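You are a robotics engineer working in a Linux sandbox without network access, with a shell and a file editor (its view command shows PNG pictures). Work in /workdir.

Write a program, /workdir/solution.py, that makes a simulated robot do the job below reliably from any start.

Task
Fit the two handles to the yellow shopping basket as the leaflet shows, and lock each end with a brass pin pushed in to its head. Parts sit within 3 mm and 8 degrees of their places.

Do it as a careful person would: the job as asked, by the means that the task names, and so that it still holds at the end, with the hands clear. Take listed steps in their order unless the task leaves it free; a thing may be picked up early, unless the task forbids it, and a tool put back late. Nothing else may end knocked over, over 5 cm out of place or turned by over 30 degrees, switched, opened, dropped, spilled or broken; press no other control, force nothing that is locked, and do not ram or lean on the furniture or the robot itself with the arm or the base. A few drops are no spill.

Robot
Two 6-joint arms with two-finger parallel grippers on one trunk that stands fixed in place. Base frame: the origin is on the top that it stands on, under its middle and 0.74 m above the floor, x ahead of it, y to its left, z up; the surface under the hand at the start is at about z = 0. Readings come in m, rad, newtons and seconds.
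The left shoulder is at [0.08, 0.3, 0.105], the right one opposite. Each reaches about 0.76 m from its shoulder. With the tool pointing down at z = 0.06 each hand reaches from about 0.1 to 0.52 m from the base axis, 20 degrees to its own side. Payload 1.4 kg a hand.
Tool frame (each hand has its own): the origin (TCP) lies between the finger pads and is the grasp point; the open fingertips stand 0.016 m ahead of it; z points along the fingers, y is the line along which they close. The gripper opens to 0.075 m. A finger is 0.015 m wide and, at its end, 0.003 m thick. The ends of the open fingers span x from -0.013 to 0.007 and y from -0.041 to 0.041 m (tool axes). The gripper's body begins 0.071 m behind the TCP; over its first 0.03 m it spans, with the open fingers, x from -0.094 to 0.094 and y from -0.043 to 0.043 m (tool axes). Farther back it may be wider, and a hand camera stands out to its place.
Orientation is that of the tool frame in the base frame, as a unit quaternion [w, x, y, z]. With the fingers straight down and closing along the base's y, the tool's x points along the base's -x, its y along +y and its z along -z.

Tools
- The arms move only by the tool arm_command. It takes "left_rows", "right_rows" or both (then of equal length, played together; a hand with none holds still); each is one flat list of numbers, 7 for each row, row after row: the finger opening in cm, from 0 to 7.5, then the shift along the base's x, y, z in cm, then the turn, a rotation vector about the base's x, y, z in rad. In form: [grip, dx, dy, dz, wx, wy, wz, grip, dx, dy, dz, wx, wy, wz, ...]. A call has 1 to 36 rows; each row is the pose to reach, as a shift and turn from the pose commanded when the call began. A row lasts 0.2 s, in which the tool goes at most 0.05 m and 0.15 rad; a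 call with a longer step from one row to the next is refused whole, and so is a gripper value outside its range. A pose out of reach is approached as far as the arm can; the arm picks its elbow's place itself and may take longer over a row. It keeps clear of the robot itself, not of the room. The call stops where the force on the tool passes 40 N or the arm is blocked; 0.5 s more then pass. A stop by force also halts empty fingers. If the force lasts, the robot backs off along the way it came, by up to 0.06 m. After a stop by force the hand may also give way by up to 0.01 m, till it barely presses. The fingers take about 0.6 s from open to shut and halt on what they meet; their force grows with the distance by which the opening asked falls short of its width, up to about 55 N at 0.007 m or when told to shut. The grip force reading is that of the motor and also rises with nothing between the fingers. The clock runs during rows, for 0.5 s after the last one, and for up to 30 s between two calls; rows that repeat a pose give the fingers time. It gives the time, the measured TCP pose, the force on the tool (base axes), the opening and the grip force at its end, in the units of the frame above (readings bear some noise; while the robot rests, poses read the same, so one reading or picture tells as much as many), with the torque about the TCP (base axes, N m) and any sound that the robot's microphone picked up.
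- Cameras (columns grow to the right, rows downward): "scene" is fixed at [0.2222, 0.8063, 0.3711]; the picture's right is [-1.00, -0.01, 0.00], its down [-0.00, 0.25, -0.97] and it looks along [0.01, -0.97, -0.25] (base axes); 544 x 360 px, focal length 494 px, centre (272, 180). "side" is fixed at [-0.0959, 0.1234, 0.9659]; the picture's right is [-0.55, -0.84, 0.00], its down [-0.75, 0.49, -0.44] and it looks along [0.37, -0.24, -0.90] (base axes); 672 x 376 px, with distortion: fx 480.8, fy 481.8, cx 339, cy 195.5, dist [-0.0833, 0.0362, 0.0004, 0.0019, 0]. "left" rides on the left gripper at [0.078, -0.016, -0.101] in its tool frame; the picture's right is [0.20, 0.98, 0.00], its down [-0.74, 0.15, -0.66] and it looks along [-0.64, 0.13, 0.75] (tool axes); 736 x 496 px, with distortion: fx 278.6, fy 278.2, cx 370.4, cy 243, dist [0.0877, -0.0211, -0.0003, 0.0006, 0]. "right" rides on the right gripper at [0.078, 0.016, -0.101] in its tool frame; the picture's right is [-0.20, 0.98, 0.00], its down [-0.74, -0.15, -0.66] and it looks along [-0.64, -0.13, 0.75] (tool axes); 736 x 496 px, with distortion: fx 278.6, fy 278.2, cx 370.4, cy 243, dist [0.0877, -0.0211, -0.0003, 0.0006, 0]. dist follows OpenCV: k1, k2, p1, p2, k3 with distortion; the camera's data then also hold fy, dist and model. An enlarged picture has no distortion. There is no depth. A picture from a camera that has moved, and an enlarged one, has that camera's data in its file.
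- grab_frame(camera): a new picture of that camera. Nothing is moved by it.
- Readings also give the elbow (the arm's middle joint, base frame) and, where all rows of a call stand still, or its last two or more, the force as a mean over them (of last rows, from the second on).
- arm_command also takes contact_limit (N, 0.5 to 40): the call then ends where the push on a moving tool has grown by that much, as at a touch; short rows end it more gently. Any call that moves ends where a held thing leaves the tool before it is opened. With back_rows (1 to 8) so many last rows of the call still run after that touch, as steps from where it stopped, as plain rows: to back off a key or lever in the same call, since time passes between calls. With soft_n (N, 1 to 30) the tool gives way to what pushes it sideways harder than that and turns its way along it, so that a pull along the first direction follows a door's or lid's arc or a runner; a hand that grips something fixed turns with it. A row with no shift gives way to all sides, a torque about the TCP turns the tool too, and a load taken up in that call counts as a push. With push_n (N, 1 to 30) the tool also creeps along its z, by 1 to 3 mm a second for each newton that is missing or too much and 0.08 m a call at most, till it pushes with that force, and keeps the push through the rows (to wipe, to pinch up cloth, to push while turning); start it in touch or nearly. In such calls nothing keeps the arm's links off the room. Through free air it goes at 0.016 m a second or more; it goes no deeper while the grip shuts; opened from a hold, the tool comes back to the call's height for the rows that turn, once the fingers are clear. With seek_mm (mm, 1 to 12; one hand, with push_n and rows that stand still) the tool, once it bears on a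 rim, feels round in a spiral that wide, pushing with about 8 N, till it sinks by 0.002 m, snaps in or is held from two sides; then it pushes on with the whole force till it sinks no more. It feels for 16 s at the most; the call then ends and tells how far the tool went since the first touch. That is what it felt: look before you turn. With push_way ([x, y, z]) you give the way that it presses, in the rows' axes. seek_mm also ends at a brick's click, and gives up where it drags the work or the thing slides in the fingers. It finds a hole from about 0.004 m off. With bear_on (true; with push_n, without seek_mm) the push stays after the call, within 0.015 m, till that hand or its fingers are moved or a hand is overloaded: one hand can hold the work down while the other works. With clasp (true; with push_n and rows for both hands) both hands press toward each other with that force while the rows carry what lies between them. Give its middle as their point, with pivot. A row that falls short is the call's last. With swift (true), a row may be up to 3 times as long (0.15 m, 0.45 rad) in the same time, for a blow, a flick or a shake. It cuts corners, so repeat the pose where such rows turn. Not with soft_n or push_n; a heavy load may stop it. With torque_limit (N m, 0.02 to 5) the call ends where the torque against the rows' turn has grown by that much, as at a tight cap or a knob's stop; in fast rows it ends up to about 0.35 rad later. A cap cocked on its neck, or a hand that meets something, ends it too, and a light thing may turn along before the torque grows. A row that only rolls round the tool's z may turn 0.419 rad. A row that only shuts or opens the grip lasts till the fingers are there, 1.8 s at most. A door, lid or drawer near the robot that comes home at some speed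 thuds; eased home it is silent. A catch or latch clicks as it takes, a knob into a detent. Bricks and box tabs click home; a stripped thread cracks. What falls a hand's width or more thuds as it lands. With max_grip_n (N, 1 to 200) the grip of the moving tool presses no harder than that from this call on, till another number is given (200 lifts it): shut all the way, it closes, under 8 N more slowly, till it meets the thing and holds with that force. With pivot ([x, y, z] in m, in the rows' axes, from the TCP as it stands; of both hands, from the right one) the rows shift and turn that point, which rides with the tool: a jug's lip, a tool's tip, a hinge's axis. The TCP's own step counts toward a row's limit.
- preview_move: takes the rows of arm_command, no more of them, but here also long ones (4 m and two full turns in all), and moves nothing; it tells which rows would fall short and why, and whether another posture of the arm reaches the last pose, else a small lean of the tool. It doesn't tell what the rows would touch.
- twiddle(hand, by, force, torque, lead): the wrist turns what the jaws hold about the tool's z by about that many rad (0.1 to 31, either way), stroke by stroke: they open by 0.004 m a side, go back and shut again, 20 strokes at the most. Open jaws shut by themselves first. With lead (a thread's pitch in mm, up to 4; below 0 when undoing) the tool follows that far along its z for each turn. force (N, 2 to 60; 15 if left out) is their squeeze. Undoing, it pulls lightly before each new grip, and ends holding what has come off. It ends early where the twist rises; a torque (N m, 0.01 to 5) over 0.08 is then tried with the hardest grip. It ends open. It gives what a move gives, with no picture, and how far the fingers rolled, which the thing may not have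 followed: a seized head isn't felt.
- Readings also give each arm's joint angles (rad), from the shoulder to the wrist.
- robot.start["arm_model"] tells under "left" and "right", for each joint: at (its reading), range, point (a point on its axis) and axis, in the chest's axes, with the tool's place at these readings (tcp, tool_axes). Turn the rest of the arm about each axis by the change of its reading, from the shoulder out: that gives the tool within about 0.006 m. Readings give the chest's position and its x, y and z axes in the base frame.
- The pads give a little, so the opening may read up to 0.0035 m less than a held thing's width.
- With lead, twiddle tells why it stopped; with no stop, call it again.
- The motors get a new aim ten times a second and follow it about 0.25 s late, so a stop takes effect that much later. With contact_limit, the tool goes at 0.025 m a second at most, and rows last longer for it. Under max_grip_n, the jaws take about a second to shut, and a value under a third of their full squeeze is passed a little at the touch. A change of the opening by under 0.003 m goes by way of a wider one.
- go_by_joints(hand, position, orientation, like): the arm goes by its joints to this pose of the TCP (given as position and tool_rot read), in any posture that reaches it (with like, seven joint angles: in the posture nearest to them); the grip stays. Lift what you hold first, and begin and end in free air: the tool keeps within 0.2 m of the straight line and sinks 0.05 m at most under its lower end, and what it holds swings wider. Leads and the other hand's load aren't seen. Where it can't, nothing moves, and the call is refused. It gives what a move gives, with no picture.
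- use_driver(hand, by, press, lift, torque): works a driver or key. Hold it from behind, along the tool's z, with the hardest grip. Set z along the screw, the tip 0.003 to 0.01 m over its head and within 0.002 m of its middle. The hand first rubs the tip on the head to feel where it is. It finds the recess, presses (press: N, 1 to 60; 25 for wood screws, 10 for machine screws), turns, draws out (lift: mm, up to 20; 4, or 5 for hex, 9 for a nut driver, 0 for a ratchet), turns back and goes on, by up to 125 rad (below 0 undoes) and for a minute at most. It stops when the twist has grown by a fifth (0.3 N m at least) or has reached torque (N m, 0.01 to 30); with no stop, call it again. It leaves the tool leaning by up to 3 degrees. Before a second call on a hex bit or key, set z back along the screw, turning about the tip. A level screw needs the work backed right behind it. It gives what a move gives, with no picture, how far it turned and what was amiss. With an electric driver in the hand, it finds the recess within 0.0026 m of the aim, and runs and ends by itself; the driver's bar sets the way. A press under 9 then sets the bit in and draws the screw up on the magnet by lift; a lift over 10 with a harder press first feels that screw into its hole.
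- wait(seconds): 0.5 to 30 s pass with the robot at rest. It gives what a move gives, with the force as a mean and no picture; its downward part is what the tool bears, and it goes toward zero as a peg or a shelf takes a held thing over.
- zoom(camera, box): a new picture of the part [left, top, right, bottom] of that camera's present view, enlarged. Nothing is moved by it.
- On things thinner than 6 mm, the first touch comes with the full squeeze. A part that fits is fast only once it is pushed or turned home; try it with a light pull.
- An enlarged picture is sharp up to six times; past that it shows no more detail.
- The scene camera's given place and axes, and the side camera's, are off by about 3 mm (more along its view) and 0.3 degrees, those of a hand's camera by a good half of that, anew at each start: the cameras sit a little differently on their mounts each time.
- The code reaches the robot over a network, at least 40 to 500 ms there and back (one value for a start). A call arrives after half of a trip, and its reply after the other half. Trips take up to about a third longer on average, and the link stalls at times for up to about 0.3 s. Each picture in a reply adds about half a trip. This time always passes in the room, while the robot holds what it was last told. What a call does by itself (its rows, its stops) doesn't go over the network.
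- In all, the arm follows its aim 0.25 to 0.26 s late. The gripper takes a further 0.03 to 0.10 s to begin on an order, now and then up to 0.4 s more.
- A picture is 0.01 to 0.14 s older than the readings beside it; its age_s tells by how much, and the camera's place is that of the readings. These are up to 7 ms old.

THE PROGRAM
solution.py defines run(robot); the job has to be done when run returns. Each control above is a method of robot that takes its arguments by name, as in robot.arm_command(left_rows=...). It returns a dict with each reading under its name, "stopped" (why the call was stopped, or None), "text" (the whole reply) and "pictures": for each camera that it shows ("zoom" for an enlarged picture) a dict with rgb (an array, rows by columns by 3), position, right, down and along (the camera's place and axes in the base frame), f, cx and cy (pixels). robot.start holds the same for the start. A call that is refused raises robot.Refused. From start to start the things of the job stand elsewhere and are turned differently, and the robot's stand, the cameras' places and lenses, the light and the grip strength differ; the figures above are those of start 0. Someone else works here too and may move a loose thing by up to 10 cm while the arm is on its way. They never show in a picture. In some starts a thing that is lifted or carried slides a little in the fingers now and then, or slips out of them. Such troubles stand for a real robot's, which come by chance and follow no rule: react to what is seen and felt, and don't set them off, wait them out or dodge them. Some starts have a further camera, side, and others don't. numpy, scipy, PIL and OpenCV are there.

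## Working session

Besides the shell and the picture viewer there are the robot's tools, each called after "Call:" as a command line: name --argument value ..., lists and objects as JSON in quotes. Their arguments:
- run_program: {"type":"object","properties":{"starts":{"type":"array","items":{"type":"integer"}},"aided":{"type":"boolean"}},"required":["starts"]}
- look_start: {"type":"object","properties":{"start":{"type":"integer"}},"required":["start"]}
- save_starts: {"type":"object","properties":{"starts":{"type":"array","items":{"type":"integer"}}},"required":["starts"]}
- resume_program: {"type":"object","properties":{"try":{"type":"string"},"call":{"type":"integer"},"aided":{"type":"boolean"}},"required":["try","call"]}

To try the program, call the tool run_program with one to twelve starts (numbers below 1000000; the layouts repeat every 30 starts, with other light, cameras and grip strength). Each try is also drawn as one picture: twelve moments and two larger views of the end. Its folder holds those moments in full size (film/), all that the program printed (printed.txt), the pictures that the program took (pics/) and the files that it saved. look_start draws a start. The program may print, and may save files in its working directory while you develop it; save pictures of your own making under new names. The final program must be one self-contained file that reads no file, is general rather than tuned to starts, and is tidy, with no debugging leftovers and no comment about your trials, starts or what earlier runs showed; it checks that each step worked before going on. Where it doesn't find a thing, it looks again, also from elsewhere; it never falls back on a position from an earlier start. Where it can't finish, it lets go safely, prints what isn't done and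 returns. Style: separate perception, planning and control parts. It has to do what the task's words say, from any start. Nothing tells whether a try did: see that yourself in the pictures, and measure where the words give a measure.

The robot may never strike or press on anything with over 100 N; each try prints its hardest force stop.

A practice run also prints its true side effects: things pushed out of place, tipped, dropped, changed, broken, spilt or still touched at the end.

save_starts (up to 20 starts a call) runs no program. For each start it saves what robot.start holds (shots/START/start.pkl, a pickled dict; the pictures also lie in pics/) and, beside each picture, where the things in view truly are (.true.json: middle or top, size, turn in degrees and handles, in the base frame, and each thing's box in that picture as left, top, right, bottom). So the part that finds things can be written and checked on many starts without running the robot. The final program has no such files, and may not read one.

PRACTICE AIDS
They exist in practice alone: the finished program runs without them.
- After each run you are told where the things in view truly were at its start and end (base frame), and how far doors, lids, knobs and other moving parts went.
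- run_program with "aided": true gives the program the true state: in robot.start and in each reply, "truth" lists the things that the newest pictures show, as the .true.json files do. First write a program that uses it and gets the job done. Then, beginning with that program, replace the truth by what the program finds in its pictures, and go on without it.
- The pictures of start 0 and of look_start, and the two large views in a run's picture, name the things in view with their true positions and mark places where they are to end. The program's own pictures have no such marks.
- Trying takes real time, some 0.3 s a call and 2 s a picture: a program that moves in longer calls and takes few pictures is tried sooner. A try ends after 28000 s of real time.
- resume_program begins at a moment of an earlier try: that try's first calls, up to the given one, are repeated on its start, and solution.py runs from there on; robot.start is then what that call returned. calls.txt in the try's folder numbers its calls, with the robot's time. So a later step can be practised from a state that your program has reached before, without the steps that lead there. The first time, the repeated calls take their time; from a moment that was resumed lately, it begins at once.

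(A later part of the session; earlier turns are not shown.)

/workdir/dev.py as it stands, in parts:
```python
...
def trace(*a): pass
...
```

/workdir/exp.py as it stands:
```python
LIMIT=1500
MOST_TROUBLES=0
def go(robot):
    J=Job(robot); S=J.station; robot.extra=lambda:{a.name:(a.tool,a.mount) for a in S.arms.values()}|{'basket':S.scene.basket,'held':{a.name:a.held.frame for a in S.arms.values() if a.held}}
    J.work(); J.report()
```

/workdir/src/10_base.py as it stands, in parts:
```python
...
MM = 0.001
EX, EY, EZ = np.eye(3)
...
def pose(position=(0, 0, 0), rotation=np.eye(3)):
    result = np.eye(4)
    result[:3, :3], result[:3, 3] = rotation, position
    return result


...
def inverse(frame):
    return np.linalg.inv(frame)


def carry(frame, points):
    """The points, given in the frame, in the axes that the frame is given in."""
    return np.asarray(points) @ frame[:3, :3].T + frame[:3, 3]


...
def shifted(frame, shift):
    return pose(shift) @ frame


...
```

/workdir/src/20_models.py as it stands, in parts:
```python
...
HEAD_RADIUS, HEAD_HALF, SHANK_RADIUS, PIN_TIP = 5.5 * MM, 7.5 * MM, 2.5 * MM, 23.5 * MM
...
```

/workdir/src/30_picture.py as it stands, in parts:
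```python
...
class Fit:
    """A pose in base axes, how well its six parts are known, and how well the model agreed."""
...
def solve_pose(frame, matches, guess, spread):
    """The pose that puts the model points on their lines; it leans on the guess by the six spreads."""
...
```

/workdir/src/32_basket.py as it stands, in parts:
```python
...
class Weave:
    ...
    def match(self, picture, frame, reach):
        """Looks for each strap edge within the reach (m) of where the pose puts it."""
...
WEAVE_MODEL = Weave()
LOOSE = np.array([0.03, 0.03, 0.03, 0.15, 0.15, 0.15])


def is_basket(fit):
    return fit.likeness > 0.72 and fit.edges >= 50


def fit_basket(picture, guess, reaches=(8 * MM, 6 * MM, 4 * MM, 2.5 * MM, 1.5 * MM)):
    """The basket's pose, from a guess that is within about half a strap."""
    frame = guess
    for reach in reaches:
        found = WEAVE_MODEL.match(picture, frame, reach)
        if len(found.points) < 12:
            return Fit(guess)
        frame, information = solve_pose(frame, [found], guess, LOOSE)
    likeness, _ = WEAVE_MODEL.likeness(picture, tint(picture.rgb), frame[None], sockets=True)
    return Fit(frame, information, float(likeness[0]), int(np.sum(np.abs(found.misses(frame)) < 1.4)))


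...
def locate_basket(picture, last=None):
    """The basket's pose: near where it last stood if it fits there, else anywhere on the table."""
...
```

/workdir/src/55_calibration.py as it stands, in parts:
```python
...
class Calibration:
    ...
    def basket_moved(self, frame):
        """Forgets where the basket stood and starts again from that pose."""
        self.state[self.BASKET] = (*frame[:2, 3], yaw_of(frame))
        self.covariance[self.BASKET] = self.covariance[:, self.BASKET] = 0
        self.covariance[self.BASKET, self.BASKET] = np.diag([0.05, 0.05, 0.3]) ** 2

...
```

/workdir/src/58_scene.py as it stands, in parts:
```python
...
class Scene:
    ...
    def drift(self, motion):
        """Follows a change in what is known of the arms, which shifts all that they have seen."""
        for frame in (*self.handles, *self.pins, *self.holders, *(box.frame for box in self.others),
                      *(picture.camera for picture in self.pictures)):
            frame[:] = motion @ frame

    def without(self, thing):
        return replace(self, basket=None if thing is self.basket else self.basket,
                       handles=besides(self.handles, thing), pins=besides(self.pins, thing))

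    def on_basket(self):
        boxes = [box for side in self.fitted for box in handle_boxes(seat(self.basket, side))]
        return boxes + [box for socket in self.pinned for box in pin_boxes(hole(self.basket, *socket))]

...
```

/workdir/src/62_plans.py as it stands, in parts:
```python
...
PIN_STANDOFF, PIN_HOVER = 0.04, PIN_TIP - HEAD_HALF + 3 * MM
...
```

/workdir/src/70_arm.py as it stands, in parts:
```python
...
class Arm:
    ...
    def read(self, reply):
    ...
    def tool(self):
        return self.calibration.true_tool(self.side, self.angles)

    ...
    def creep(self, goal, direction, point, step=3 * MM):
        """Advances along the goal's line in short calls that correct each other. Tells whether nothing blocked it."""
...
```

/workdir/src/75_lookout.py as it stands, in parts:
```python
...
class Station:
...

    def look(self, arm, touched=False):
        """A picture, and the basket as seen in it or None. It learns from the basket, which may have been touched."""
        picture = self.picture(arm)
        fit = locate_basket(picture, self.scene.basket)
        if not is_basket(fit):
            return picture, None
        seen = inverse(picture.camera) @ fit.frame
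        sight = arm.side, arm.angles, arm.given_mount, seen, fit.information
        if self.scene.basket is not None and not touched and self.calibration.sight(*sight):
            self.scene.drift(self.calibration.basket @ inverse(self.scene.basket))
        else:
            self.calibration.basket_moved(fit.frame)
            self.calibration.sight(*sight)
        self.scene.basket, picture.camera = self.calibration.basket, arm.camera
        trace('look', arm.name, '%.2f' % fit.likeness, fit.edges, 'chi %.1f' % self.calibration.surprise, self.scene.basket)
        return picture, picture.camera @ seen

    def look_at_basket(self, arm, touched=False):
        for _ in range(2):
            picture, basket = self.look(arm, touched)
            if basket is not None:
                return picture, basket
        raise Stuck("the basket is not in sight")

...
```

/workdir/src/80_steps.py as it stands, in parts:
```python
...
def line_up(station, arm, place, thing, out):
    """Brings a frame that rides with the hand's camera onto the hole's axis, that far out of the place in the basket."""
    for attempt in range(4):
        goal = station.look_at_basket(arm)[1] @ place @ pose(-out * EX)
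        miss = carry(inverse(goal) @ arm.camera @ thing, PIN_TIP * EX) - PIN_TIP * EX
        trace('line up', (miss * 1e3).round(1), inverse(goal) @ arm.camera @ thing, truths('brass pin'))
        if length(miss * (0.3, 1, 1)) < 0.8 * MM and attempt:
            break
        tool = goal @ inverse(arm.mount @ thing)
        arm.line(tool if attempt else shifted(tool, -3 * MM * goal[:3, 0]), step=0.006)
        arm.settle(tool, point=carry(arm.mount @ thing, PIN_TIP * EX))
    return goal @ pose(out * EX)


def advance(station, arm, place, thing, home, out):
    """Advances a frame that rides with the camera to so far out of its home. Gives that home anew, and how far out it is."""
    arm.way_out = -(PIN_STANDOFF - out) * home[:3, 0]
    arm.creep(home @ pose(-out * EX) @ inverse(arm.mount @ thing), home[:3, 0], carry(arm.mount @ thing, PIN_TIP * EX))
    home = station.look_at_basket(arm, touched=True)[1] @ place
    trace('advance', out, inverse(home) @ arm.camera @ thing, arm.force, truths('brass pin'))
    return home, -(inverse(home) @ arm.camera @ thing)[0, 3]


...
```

View /workdir/tmp/a.png

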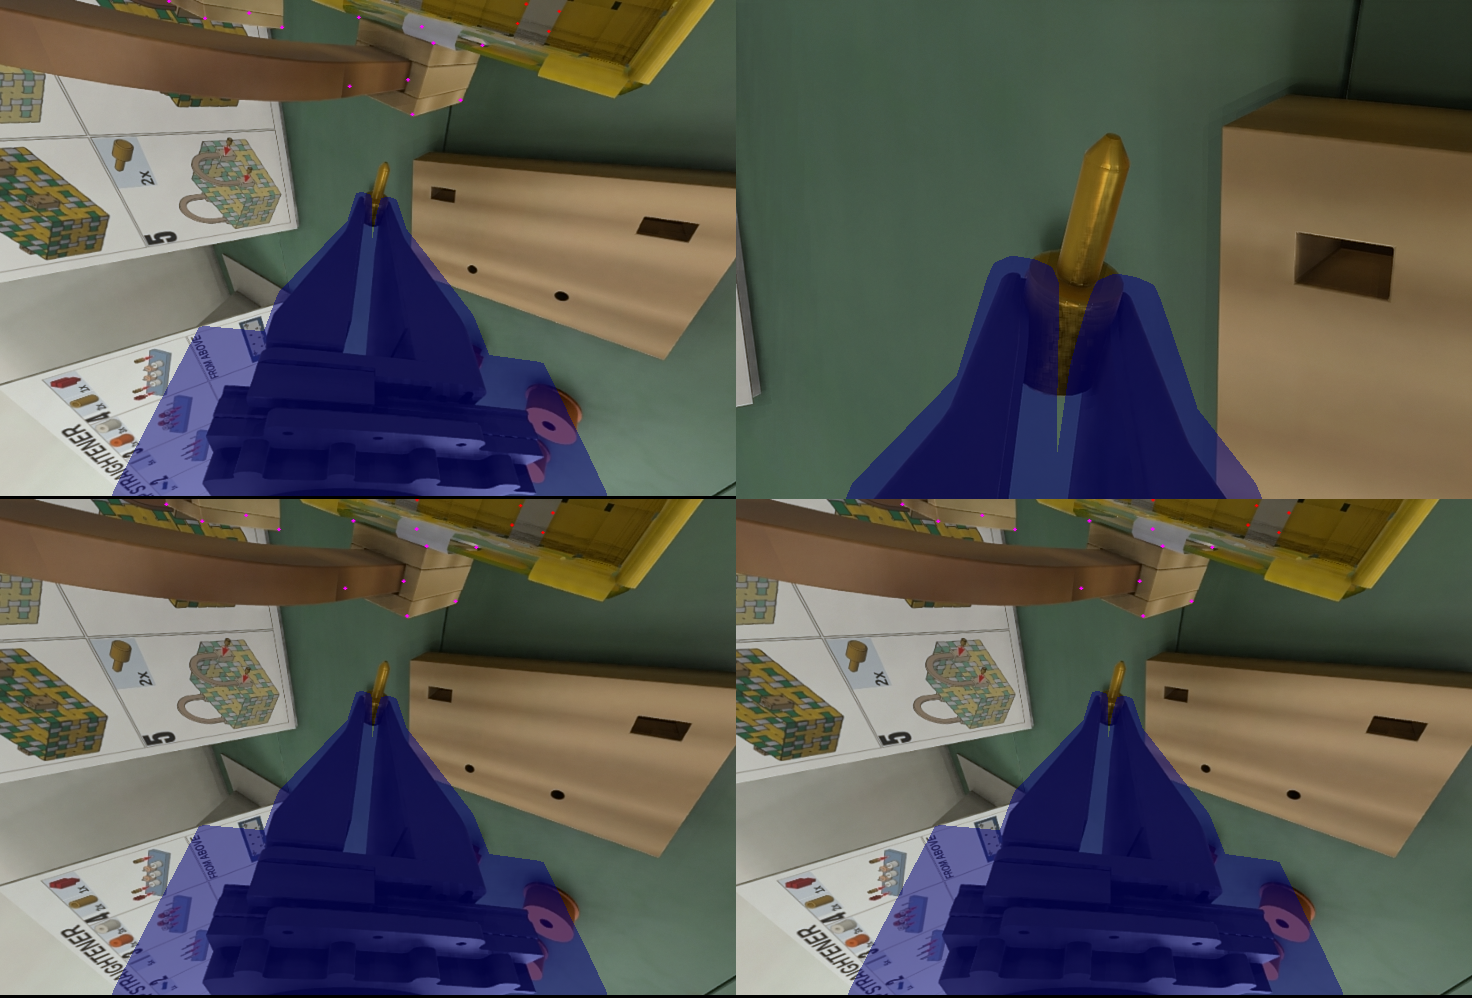

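```bash
cd /workdir && python - <<'E'
import re
p='src/32_basket.py'; s=open(p).read()
s=s.replace('''LOOSE = np.array([0.03, 0.03, 0.03, 0.15, 0.15, 0.15])
''','''LOOSE = np.array([0.03, 0.03, 0.03, 0.15, 0.15, 0.15])
STANDING = np.array([6 * MM, 6 * MM, 2 * MM, 0.008, 0.008, 0.05])
''')
s=s.replace('''def fit_basket(picture, guess, reaches=(8 * MM, 6 * MM, 4 * MM, 2.5 * MM, 1.5 * MM)):
    """The basket's pose, from a guess that is within about half a strap."""
    frame = guess
    for reach in reaches:
        found = WEAVE_MODEL.match(picture, frame, reach)
        if len(found.points) < 12:
            return Fit(guess)
        frame, information = solve_pose(frame, [found], guess, LOOSE)''','''def fit_basket(picture, guess, spread=LOOSE):
    """The basket's pose, from a guess that is within about half a strap."""
    frame = guess
    for reach in MM * np.array([8, 6, 4, 2.5, 1.5]):
        found = WEAVE_MODEL.match(picture, frame, reach)
        if len(found.points) < 12:
            return Fit(guess)
        frame, information = solve_pose(frame, [found], guess, spread)''')
open(p,'w').write(s)
p='src/75_lookout.py'; s=open(p).read()
old=s[s.index('    def look(self, arm, touched=False):'):s.index('    def look_at_basket(')]
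new='''    def learn(self, arm, fit, touched):
        """Learns from a sight of the basket, which may have been touched. Gives its pose as seen."""
        seen = inverse(arm.camera) @ fit.frame
        sight = arm.side, arm.angles, arm.given_mount, seen, fit.information
        if self.scene.basket is not None and not touched and self.calibration.sight(*sight):
            self.scene.drift(self.calibration.basket @ inverse(self.scene.basket))
        else:
            self.calibration.basket_moved(fit.frame)
            self.calibration.sight(*sight)
        self.scene.basket = self.calibration.basket
        trace('look', arm.name, '%.2f' % fit.likeness, fit.edges, 'chi %.1f' % self.calibration.surprise, self.scene.basket)
        return arm.camera @ seen

    def look(self, arm, touched=False):
        """A picture, and the basket as seen in it or None."""
        picture = self.picture(arm)
        fit = locate_basket(picture.without(self.scene.on_basket()), self.scene.basket)
        basket = self.learn(arm, fit, touched) if is_basket(fit) else None
        picture.camera = arm.camera
        return picture, basket

    def track_basket(self, arm, push=None):
        """The basket from close by, where only a strip of it may show. It may have been pushed by up to that shift."""
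        picture, basket = self.picture(arm).without(self.scene.on_basket()), self.scene.basket
        guesses = [basket] if push is None else [shifted(basket, share * push) for share in (0, 0.5, 1)]
        fit = max((fit_basket(picture, guess, STANDING) for guess in guesses), key=lambda fit: fit.edges)
        trace('track', '%.2f' % fit.likeness, fit.edges)
        if fit.edges >= 20:
            self.learn(arm, fit, push is not None)
        return self.scene.basket

'''
s=s.replace(old,new)
open(p,'w').write(s)
p='src/80_steps.py'; s=open(p).read()
s=s.replace("goal = station.look_at_basket(arm)[1] @ place @ pose(-out * EX)","goal = station.track_basket(arm) @ place @ pose(-out * EX)")
s=s.replace('''    arm.way_out = -(PIN_STANDOFF - out) * home[:3, 0]
    arm.creep(home @ pose(-out * EX) @ inverse(arm.mount @ thing), home[:3, 0], carry(arm.mount @ thing, PIN_TIP * EX))
    home = station.look_at_basket(arm, touched=True)[1] @ place
''','''    arm.way_out, start = -(PIN_STANDOFF - out) * home[:3, 0], arm.tool[:3, 3]
    arm.creep(home @ pose(-out * EX) @ inverse(arm.mount @ thing), home[:3, 0], carry(arm.mount @ thing, PIN_TIP * EX))
    home = station.track_basket(arm, push=(arm.tool[:3, 3] - start) * (1, 1, 0)) @ place
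''')
open(p,'w').write(s)
E
grep -n "reaches=" src/*.py; grep -n "fit_basket(" src/*.py; sed -i 's/^LIMIT=1500/LIMIT=2400/' exp.py; ./build.sh; python -c "import solution"; cat src/50_kinematics.py src/52_paths.py
```

```text
src/32_basket.py:82:def fit_basket(picture, guess, spread=LOOSE):
src/32_basket.py:107:        fit = fit_basket(picture, frames[index])
src/32_basket.py:138:        fits.append(fit_basket(picture, last))
src/75_lookout.py:96:        fit = max((fit_basket(picture, guess, STANDING) for guess in guesses), key=lambda fit: fit.edges)

# =============================================================================
# Planning: the arms' geometry
# =============================================================================

SIDES = {"left": 1.0, "right": -1.0}
OPEN = 0.075
# Joints: azimuth, shoulder, elbow, wrist pitch, wrist lean, roll.
JOINT_LOW = np.array([-2.0, -1.536, 0.035, -1.536, -1.536, -2.059])
JOINT_HIGH = np.array([2.0, 2.059, 3.054, 1.536, 1.536, 2.059])
UPPER_ARM, FOREARM, WRIST_DROP = 0.264, np.array([0.245, 0, 0.06]), 0.074
WRIST_TO_TCP = np.array([0.044, 0, 0.1662])
FINGERS_DOWN = np.diag([-1.0, 1.0, -1.0])
JOINT_OFFSETS = np.array([(0, 0, 0), (0.02, 0, 0.105), (0, 0, UPPER_ARM), FOREARM, (0, 0, -WRIST_DROP), (0, 0, 0)])
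JOINT_AXES = (2, 1, 1, 1, 0, 2)
JOINT_ZEROS = np.array([0, 0, np.pi / 2, np.pi / 2, 0, 0])


def arm_base(side):
    return np.array([0.06, 0.3 * side, 0.0])


def rest_joints(side):
    return np.array([0.15 * side, -0.5, 1.55, 1.3, 0, 0])


def link_frames(side, joints):
    """Frames of the six links and of the tool, for joint angles of any array shape."""
    angles = np.asarray(joints) - JOINT_ZEROS
    frame = np.broadcast_to(pose(arm_base(side)), (*angles.shape[:-1], 4, 4))
    frames = []
    for index, axis in enumerate(JOINT_AXES):
        step = np.tile(pose(JOINT_OFFSETS[index]), (*angles.shape[:-1], 1, 1))
        a, b = (axis + 1) % 3, (axis + 2) % 3
        step[..., a, a] = step[..., b, b] = np.cos(angles[..., index])
        step[..., b, a] = np.sin(angles[..., index])
        step[..., a, b] = -step[..., b, a]
        frame = frame @ step
        frames.append(frame)
    return [*frames, frame @ pose(FINGERS_DOWN @ WRIST_TO_TCP, FINGERS_DOWN)]


def tool_frame(side, joints):
    return link_frames(side, joints)[-1]


def joints_for(side, tools):
    """Joint angles, elbow up, for tool poses of any array shape; not a number where out of reach."""
    wrist = tools[..., :3, 3] - tools[..., :3, :3] @ WRIST_TO_TCP - arm_base(side)
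    azimuth = np.arctan2(wrist[..., 1], wrist[..., 0])
    rows = tools[..., :3, :3] @ FINGERS_DOWN
    cos, sin = np.cos(azimuth)[..., None], np.sin(azimuth)[..., None]
    ahead, aside = cos * rows[..., 0, :] + sin * rows[..., 1, :], cos * rows[..., 1, :] - sin * rows[..., 0, :]
    lean = -np.arcsin(np.clip(aside[..., 2], -1, 1))
    pitch, roll = np.arctan2(ahead[..., 2], rows[..., 2, 2]), np.arctan2(aside[..., 0], aside[..., 1])
    out = length(wrist[..., :2]) - JOINT_OFFSETS[1, 0] + WRIST_DROP * np.sin(pitch)
    up = wrist[..., 2] - JOINT_OFFSETS[1, 2] + WRIST_DROP * np.cos(pitch)
    span = np.hypot(out, up)
    spread = (UPPER_ARM ** 2 + span ** 2 - FOREARM @ FOREARM) / (2 * UPPER_ARM * span)
    shoulder = np.arctan2(out, up) - np.arccos(np.where(np.abs(spread) < 0.99, spread, np.nan))
    rise = np.arctan2(up - UPPER_ARM * np.cos(shoulder), out - UPPER_ARM * np.sin(shoulder))
    elbow = np.arctan2(FOREARM[2], FOREARM[0]) - rise - shoulder + np.pi / 2
    return np.stack([azimuth, shoulder, elbow, pitch + np.pi - shoulder - elbow, lean, roll], -1)


def joint_room(joints):
    """The smallest distance of any joint from its end; below zero where out of reach."""
    return np.nan_to_num(np.minimum(joints - JOINT_LOW, JOINT_HIGH - joints).min(-1), nan=-1.0)


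def hull_points(pieces, spacing):
    """Points along all lines between the corners of each convex piece, thinned to about the spacing."""
    blend = np.linspace(0, 1, 21)[:, None, None, None]
    cloud = np.concatenate([(blend * piece[:, None] + (1 - blend) * piece).reshape(-1, 3) for piece in pieces])
    kept, gaps = [], np.full(len(cloud), np.inf)
    for point in np.concatenate(pieces):
        if len(kept) == 0 or length(np.array(kept) - point).min() > 2 * MM:
            kept.append(point)
            gaps = np.minimum(gaps, length(cloud - point))
    while gaps.max() > spacing:
        kept.append(cloud[gaps.argmax()])
        gaps = np.minimum(gaps, length(cloud - kept[-1]))
    return np.array(kept)


def beads(start, end, count, radius):
    return np.c_[np.linspace(start, end, count), np.full(count, radius)]


FINGER_POINTS = np.r_[hull_points(FINGER_PIECES[:1], 6 * MM), hull_points([*FINGER_PIECES[1:], CARRIAGE], 14 * MM)]
PALM_POINTS = hull_points([PALM], 18 * MM)
# Balls (x, y, z, radius) that fill each link, by the link's index.
LINK_BALLS = {1: beads((0, 0, 0.03), (0, 0, UPPER_ARM), 6, 0.042),
              2: beads((0.04, 0, 0.06), FOREARM, 6, 0.037),
              3: np.r_[beads((0.035, 0, -0.025), (0.055, 0, -0.074), 2, 0.035), beads((0.07, 0, -0.074), 0, 1, 0.033)]}


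def hand_balls(side, gap):
    """Balls that make up the hand, in tool axes: fingers first."""
    finger = FINGER_POINTS + gap / 2 * EY
    camera = (0.086, -0.0176 * side, -0.11)
    return np.r_[np.c_[np.r_[finger, finger * (1, -1, 1), PALM_POINTS], np.zeros(2 * len(finger) + len(PALM_POINTS))],
                 beads((-0.044, 0, -0.11), (-0.044, 0, -0.185), 4, 0.032), beads((-0.08, 0, -0.105), 0, 1, 0.022),
                 beads((-0.005, 0, -0.11), camera, 9, 0.007), beads(camera, 0, 1, 0.019)]


def placed(frames, balls):
    """Balls given in the frames (N, 4, 4), in base axes: (N, M, 4)."""
    centres = balls[:, :3] @ frames[:, :3, :3].transpose(0, 2, 1) + frames[:, None, :3, 3]
    return np.concatenate([centres, np.broadcast_to(balls[:, 3:], (*centres.shape[:2], 1))], -1)


# =============================================================================
# Planning: room to move
# =============================================================================

PLENTY, GUIDED = 22 * MM, 7 * MM
JOINT_LEVERS = np.array([0.35, 0.35, 0.3, 0.22, 0.16, 0.11])


@dataclass
class Box:
    """An obstacle. Slack is credited to the distance from one that the hand's camera has in sight."""
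    frame: np.ndarray
    half: np.ndarray
    slack: float = 0.0

    def bounds(self):
        return self.frame[:3, 3], np.abs(self.frame[:3, :3]) @ self.half

    def distance(self, points):
        beyond = np.abs((points - self.frame[:3, 3]) @ self.frame[:3, :3]) - self.half
        return length(np.maximum(beyond, 0)) + np.minimum(beyond.max(-1), 0) + self.slack

    def corners(self):
        return carry(self.frame, CUBE * self.half)

    def hides(self, eye, points):
        """Which of the points lie behind the box for an eye at that place."""
        start = (eye - self.frame[:3, 3]) @ self.frame[:3, :3]
        sight = (points - self.frame[:3, 3]) @ self.frame[:3, :3] - start + 1e-9
        first, second = (-self.half - start) / sight, (self.half - start) / sight
        enter, leave = np.minimum(first, second).max(-1), np.maximum(first, second).min(-1)
        return (enter < leave) & (leave > 0) & (enter < 1)


def box_between(frame, low, high):
    low, high = np.array(low, float), np.array(high, float)
    return Box(frame @ pose((low + high) / 2), np.abs(high - low) / 2)


def box_along(start, end, half_width):
    start, end = np.array(start, float), np.array(end, float)
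    along = unit(end - start)
    across = unit(np.cross(along, EX if abs(along[0]) < 0.9 else EY))
    return Box(pose((start + end) / 2, np.c_[along, across, np.cross(along, across)]),
               np.array([length(end - start) / 2, half_width, half_width]))


def basket_boxes(frame):
    x, y = BASKET_HALF + 2.5 * MM
    walls = [((-x, side * y, 0), (x, side * (y - 5 * MM), BASKET_HEIGHT)) for side in (-1, 1)]
    walls += [((side * x, -y, 0), (side * (x - 5 * MM), y, BASKET_HEIGHT)) for side in (-1, 1)]
    return [box_between(frame, *ends) for ends in [*walls, *socket_boxes()]]


def basket_hull(frame):
    return box_between(frame, (*-BASKET_HALF - 2 * MM, 0), (*BASKET_HALF + 2 * MM, BASKET_HEIGHT))


def basket_mouth(frame):
    """The space from which a thing would fall into the basket."""
    return box_between(frame, (*-BASKET_HALF + 0.015, 0), (*BASKET_HALF - 0.015, 1))


def holder_box(frame):
    return box_between(frame, HOLDER_SIZE * (-0.5, -0.5, 0), HOLDER_SIZE * (0.5, 0.5, 1))


def wall_box(y):
    return box_between(np.eye(4), (-0.3, y - 0.3, 0), (0.9, y, 0.8))


def leaflet_boxes(frame):
    """The leaning board and the stand behind it; the frame is at the middle of its foot, x pointing behind it."""
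    board = frame @ pose(rotation=turn(LEAFLET_LEAN * EY))
    return [box_between(board, (0, -LEAFLET_HALF, 0), (0.1, LEAFLET_HALF, LEAFLET_SLOPE)),
            box_between(frame, (0.1, -LEAFLET_HALF, 0), (0.2, LEAFLET_HALF, 0.18))]


def handle_boxes(frame):
    angles = np.linspace(0, np.pi, 7)
    line = np.r_[[SOCKET_X * EX], np.c_[SOCKET_X * np.cos(angles), 0 * angles, ARCH_Z + SOCKET_X * np.sin(angles)], [-SOCKET_X * EX]]
    return [Box(frame @ pose((a + b) / 2, np.c_[unit(b - a), EY, np.cross(unit(b - a), EY)]),
                np.array([length(b - a) / 2 + MM, HANDLE_THICKNESS / 2, LEG_WIDTH / 2 + MM])) for a, b in zip(line, line[1:])]


def pin_boxes(frame):
    return [box_between(frame, (-HEAD_HALF, -HEAD_RADIUS, -HEAD_RADIUS), (PIN_TIP, HEAD_RADIUS, HEAD_RADIUS))]


def robot_boxes():
    """The post and the arms' feet."""
    feet = [box_between(pose(arm_base(side)), (-0.045, -0.047, 0), (0.057, 0.047, 0.148)) for side in (-1, 1)]
    skirts = [Box(pose(arm_base(side), turn(np.pi / 4 * EX)), np.array([0.045, 0.085, 0.085])) for side in (-1, 1)]
    post = [box_between(upright(0, 0, yaw), (-0.048, -0.028, 0), (0.048, 0.028, 0.09)) for yaw in np.radians([0, 60, 120])]
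    plates = [Box(pose(arm_base(side)), np.array([0.037, 0.101, 0.006])) for side in (-1, 1)]
    return [*feet, *skirts, *plates, *post, box_along((0, 0, 0.05), (-0.17, 0, 0.55), 0.027)]


ROBOT_BOXES = robot_boxes()


def arm_boxes(side, joints, gap):
    """A resting arm as an obstacle for the other one."""
    frames = link_frames(side, joints)
    shoulder, elbow, wrist, hand = (frames[index][:3, 3] for index in (1, 2, 3, 4))
    wide = max(0.045, gap / 2 + 0.027)
    tool = frames[-1]
    return [box_along(shoulder, elbow, 0.04), box_along(carry(frames[2], (0, 0, 0.05)), wrist, 0.038),
            box_between(frames[3], (-0.035, -0.036, -0.105), (0.1, 0.036, 0.035)),
            box_along(hand, carry(tool, (-0.044, 0, -0.08)), 0.032),
            box_between(tool, (-0.095, -wide, -0.12), (0.008, wide, -0.03)),
            box_between(tool, (-0.052, -gap / 2 - 0.017, -0.03), (0.006, gap / 2 + 0.017, 0.016)),
            box_along(carry(tool, (0, 0, -0.11)), carry(tool, (0.105, -0.02 * side, -0.11)), 0.018)]


def clearance(balls, obstacles, room):
    """Lowers each entry of room to the distance of that set of balls (N, M, 4) from the obstacles."""
    if not balls.size:
        return room
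    centres, radii = balls[..., :3], balls[..., 3]
    low, high = (centres - radii[..., None]).min(1), (centres + radii[..., None]).max(1)
    for obstacle in obstacles:
        middle, span = obstacle.bounds()
        rows = np.flatnonzero((np.maximum(low - middle, middle - high) - span).max(1) < room)
        if len(rows):
            near = (np.abs(centres[rows] - middle) - span).max(-1) - radii[rows] < room[rows, None]
            index, columns = np.nonzero(near)
            rows = rows[index]
            np.minimum.at(room, rows, obstacle.distance(centres[rows, columns]) - radii[rows, columns])
    return room


@dataclass
class Space:
    """What one arm has to keep clear of, with its opening, the balls of what it carries and where that may not go."""
    side: float
    obstacles: list
    gap: float
    load: np.ndarray = field(default_factory=lambda: np.zeros((0, 4)))
    offsets: np.ndarray = field(default_factory=lambda: np.zeros(6))
    barred: list = field(default_factory=list)

    def joints(self, tools):
        return joints_for(self.side, tools)

    def room(self, joints, enough=0.03, near_tips=0.0):
        """The distance to the nearest obstacle for each set of joint angles, up to enough.

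        Fingertips and what they hold are guided by sight, so near_tips is credited to them.
        """
        shape = np.shape(joints)[:-1]
        joints = np.reshape(joints, (-1, 6))
        result = np.full(len(joints), -1.0)
        valid = np.flatnonzero(joint_room(joints - self.offsets) > 0)
        for chunk in np.array_split(valid, len(valid) // 300 + 1) if len(valid) else ():
            result[chunk] = self._room(joints[chunk], enough, near_tips)
        return result.reshape(shape)

    def _room(self, joints, enough, near_tips):
        frames = link_frames(self.side, joints)
        hand = hand_balls(self.side, self.gap)
        guided = np.r_[np.clip(1.3 - length(hand[:, [0, 2]]) / 0.06, 0, 1), np.ones(len(self.load))]
        balls = placed(frames[-1], np.r_[hand, self.load])
        room = np.minimum(enough, (balls[..., 2] - balls[..., 3] + 0.03 * guided * (near_tips > 0)).min(1))
        balls[..., 3] -= near_tips * guided
        upper, fore, wrist = (placed(frames[index], balls) for index, balls in LINK_BALLS.items())
        links = np.concatenate([upper[:, 2:], fore, wrist], 1)
        room = clearance(balls, self.obstacles, room)
        room = clearance(links, self.obstacles, np.minimum(room, (links[..., 2] - links[..., 3]).min(1)))
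        room = clearance(balls[:, len(hand):], ROBOT_BOXES + self.barred, room)
        return np.minimum(room, self._body_room(joints - self.offsets, hand, enough))

    def _body_room(self, readings, hand, enough):
        """The robot guards its own body by the joints' readings, so that no room is needed for their errors."""
        frames = link_frames(self.side, readings)
        upper, fore, wrist = (placed(frames[index], balls) for index, balls in LINK_BALLS.items())
        hand = placed(frames[-1], np.r_[hand[hand[:, 3] == 0][::2], hand[hand[:, 3] > 0] - (0, 0, 0, 3 * MM)])
        link = np.concatenate([upper, fore[:, :4]], 1)
        apart = length(hand[:, :, None, :3] - link[:, None, :, :3]) - hand[:, :, None, 3] - link[:, None, :, 3]
        room = np.minimum(enough, apart.min((1, 2)) - 2 * MM)
        return clearance(np.concatenate([hand, wrist, fore], 1), ROBOT_BOXES, room) + 3 * MM

    def load_room(self, balls):
        return clearance(balls, self.obstacles + ROBOT_BOXES, np.full(len(balls), PLENTY)).min()

    def least_room(self, ways, room=None):
        """For each way, a row of tool poses with guided fingertips, the least room on it; no more than the room given."""
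        joints = self.joints(ways)
        room = np.minimum(PLENTY if room is None else room, 0.14 * joint_room(joints - self.offsets).min(1) + 2 * MM)
        for column in joints.swapaxes(0, 1):
            open_ways = room > 0
            room[open_ways] = np.minimum(room[open_ways], self.room(column[open_ways], PLENTY, GUIDED))
        return room

    def path(self, start, goal, margin, rng):
        """Corners of a free way through joint space, or None. Near a cramped end the margin shrinks."""
        ends = np.array([start, goal])
        end_rooms = self.room(ends, margin) - 1.5 * MM

        def free(joints):
            away = np.abs((joints[:, None] - ends) * JOINT_LEVERS).sum(-1)
            return (self.room(joints, margin) >= np.minimum(margin, (end_rooms + 0.05 * away).min(1))).all()

        def passable(first, second):
            way = np.linspace(first, second, int(np.abs((second - first) * JOINT_LEVERS).sum() / 0.012) + 2)
            return free(way[2::5]) and free(way)

        if passable(start, goal):
            return [start, goal]
        trees = [[(start, None)], [(goal, None)]]
        for attempt in range(600):
            grown, other = trees[attempt % 2], trees[1 - attempt % 2]
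            near = start + np.clip(rng.uniform(-0.3, 1.3), 0, 1) * (goal - start)
            aim = near + rng.uniform(0.2, 1) * (rng.normal(size=6) * (0.3, 0.35, 0.35, 0.4, 0.4, 0.5) - (0, 0.2, 0.35, 0.1, 0, 0))
            aim = np.clip(aim, JOINT_LOW + 0.1, JOINT_HIGH - 0.1)
            if free(aim[None]) and link_to(grown, aim, passable) and link_to(other, aim, passable):
                return shortened(branch(trees[0])[::-1] + branch(trees[1])[1:], passable)
        return None


def link_to(tree, aim, passable):
    for index in np.argsort([length((node - aim) * JOINT_LEVERS) for node, _ in tree])[:2]:
        if passable(tree[index][0], aim):
            tree.append((aim, index))
            return True
    return False


def branch(tree):
    """The nodes from the newest one back to the root."""
    index, nodes = len(tree) - 1, []
    while index is not None:
        node, index = tree[index]
        nodes.append(node)
    return nodes


def shortened(corners, passable):
    for index in range(len(corners) - 2, 0, -1):
        before, corner, after = corners[index - 1:index + 2]
        closer = (before + after) / 4 + corner / 2
        if passable(before, after):
            del corners[index]
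        elif passable(before, closer) and passable(closer, after):
            corners[index] = closer
    return corners


def between(start, end, count):
    """Poses on the straight line from one pose to another, both included."""
    spin = rotvec(end @ inverse(start))
    return np.array([pose(start[:3, 3] + share * (end[:3, 3] - start[:3, 3]), turn(share * spin) @ start[:3, :3])
                     for share in np.linspace(0, 1, count + 1)])
```

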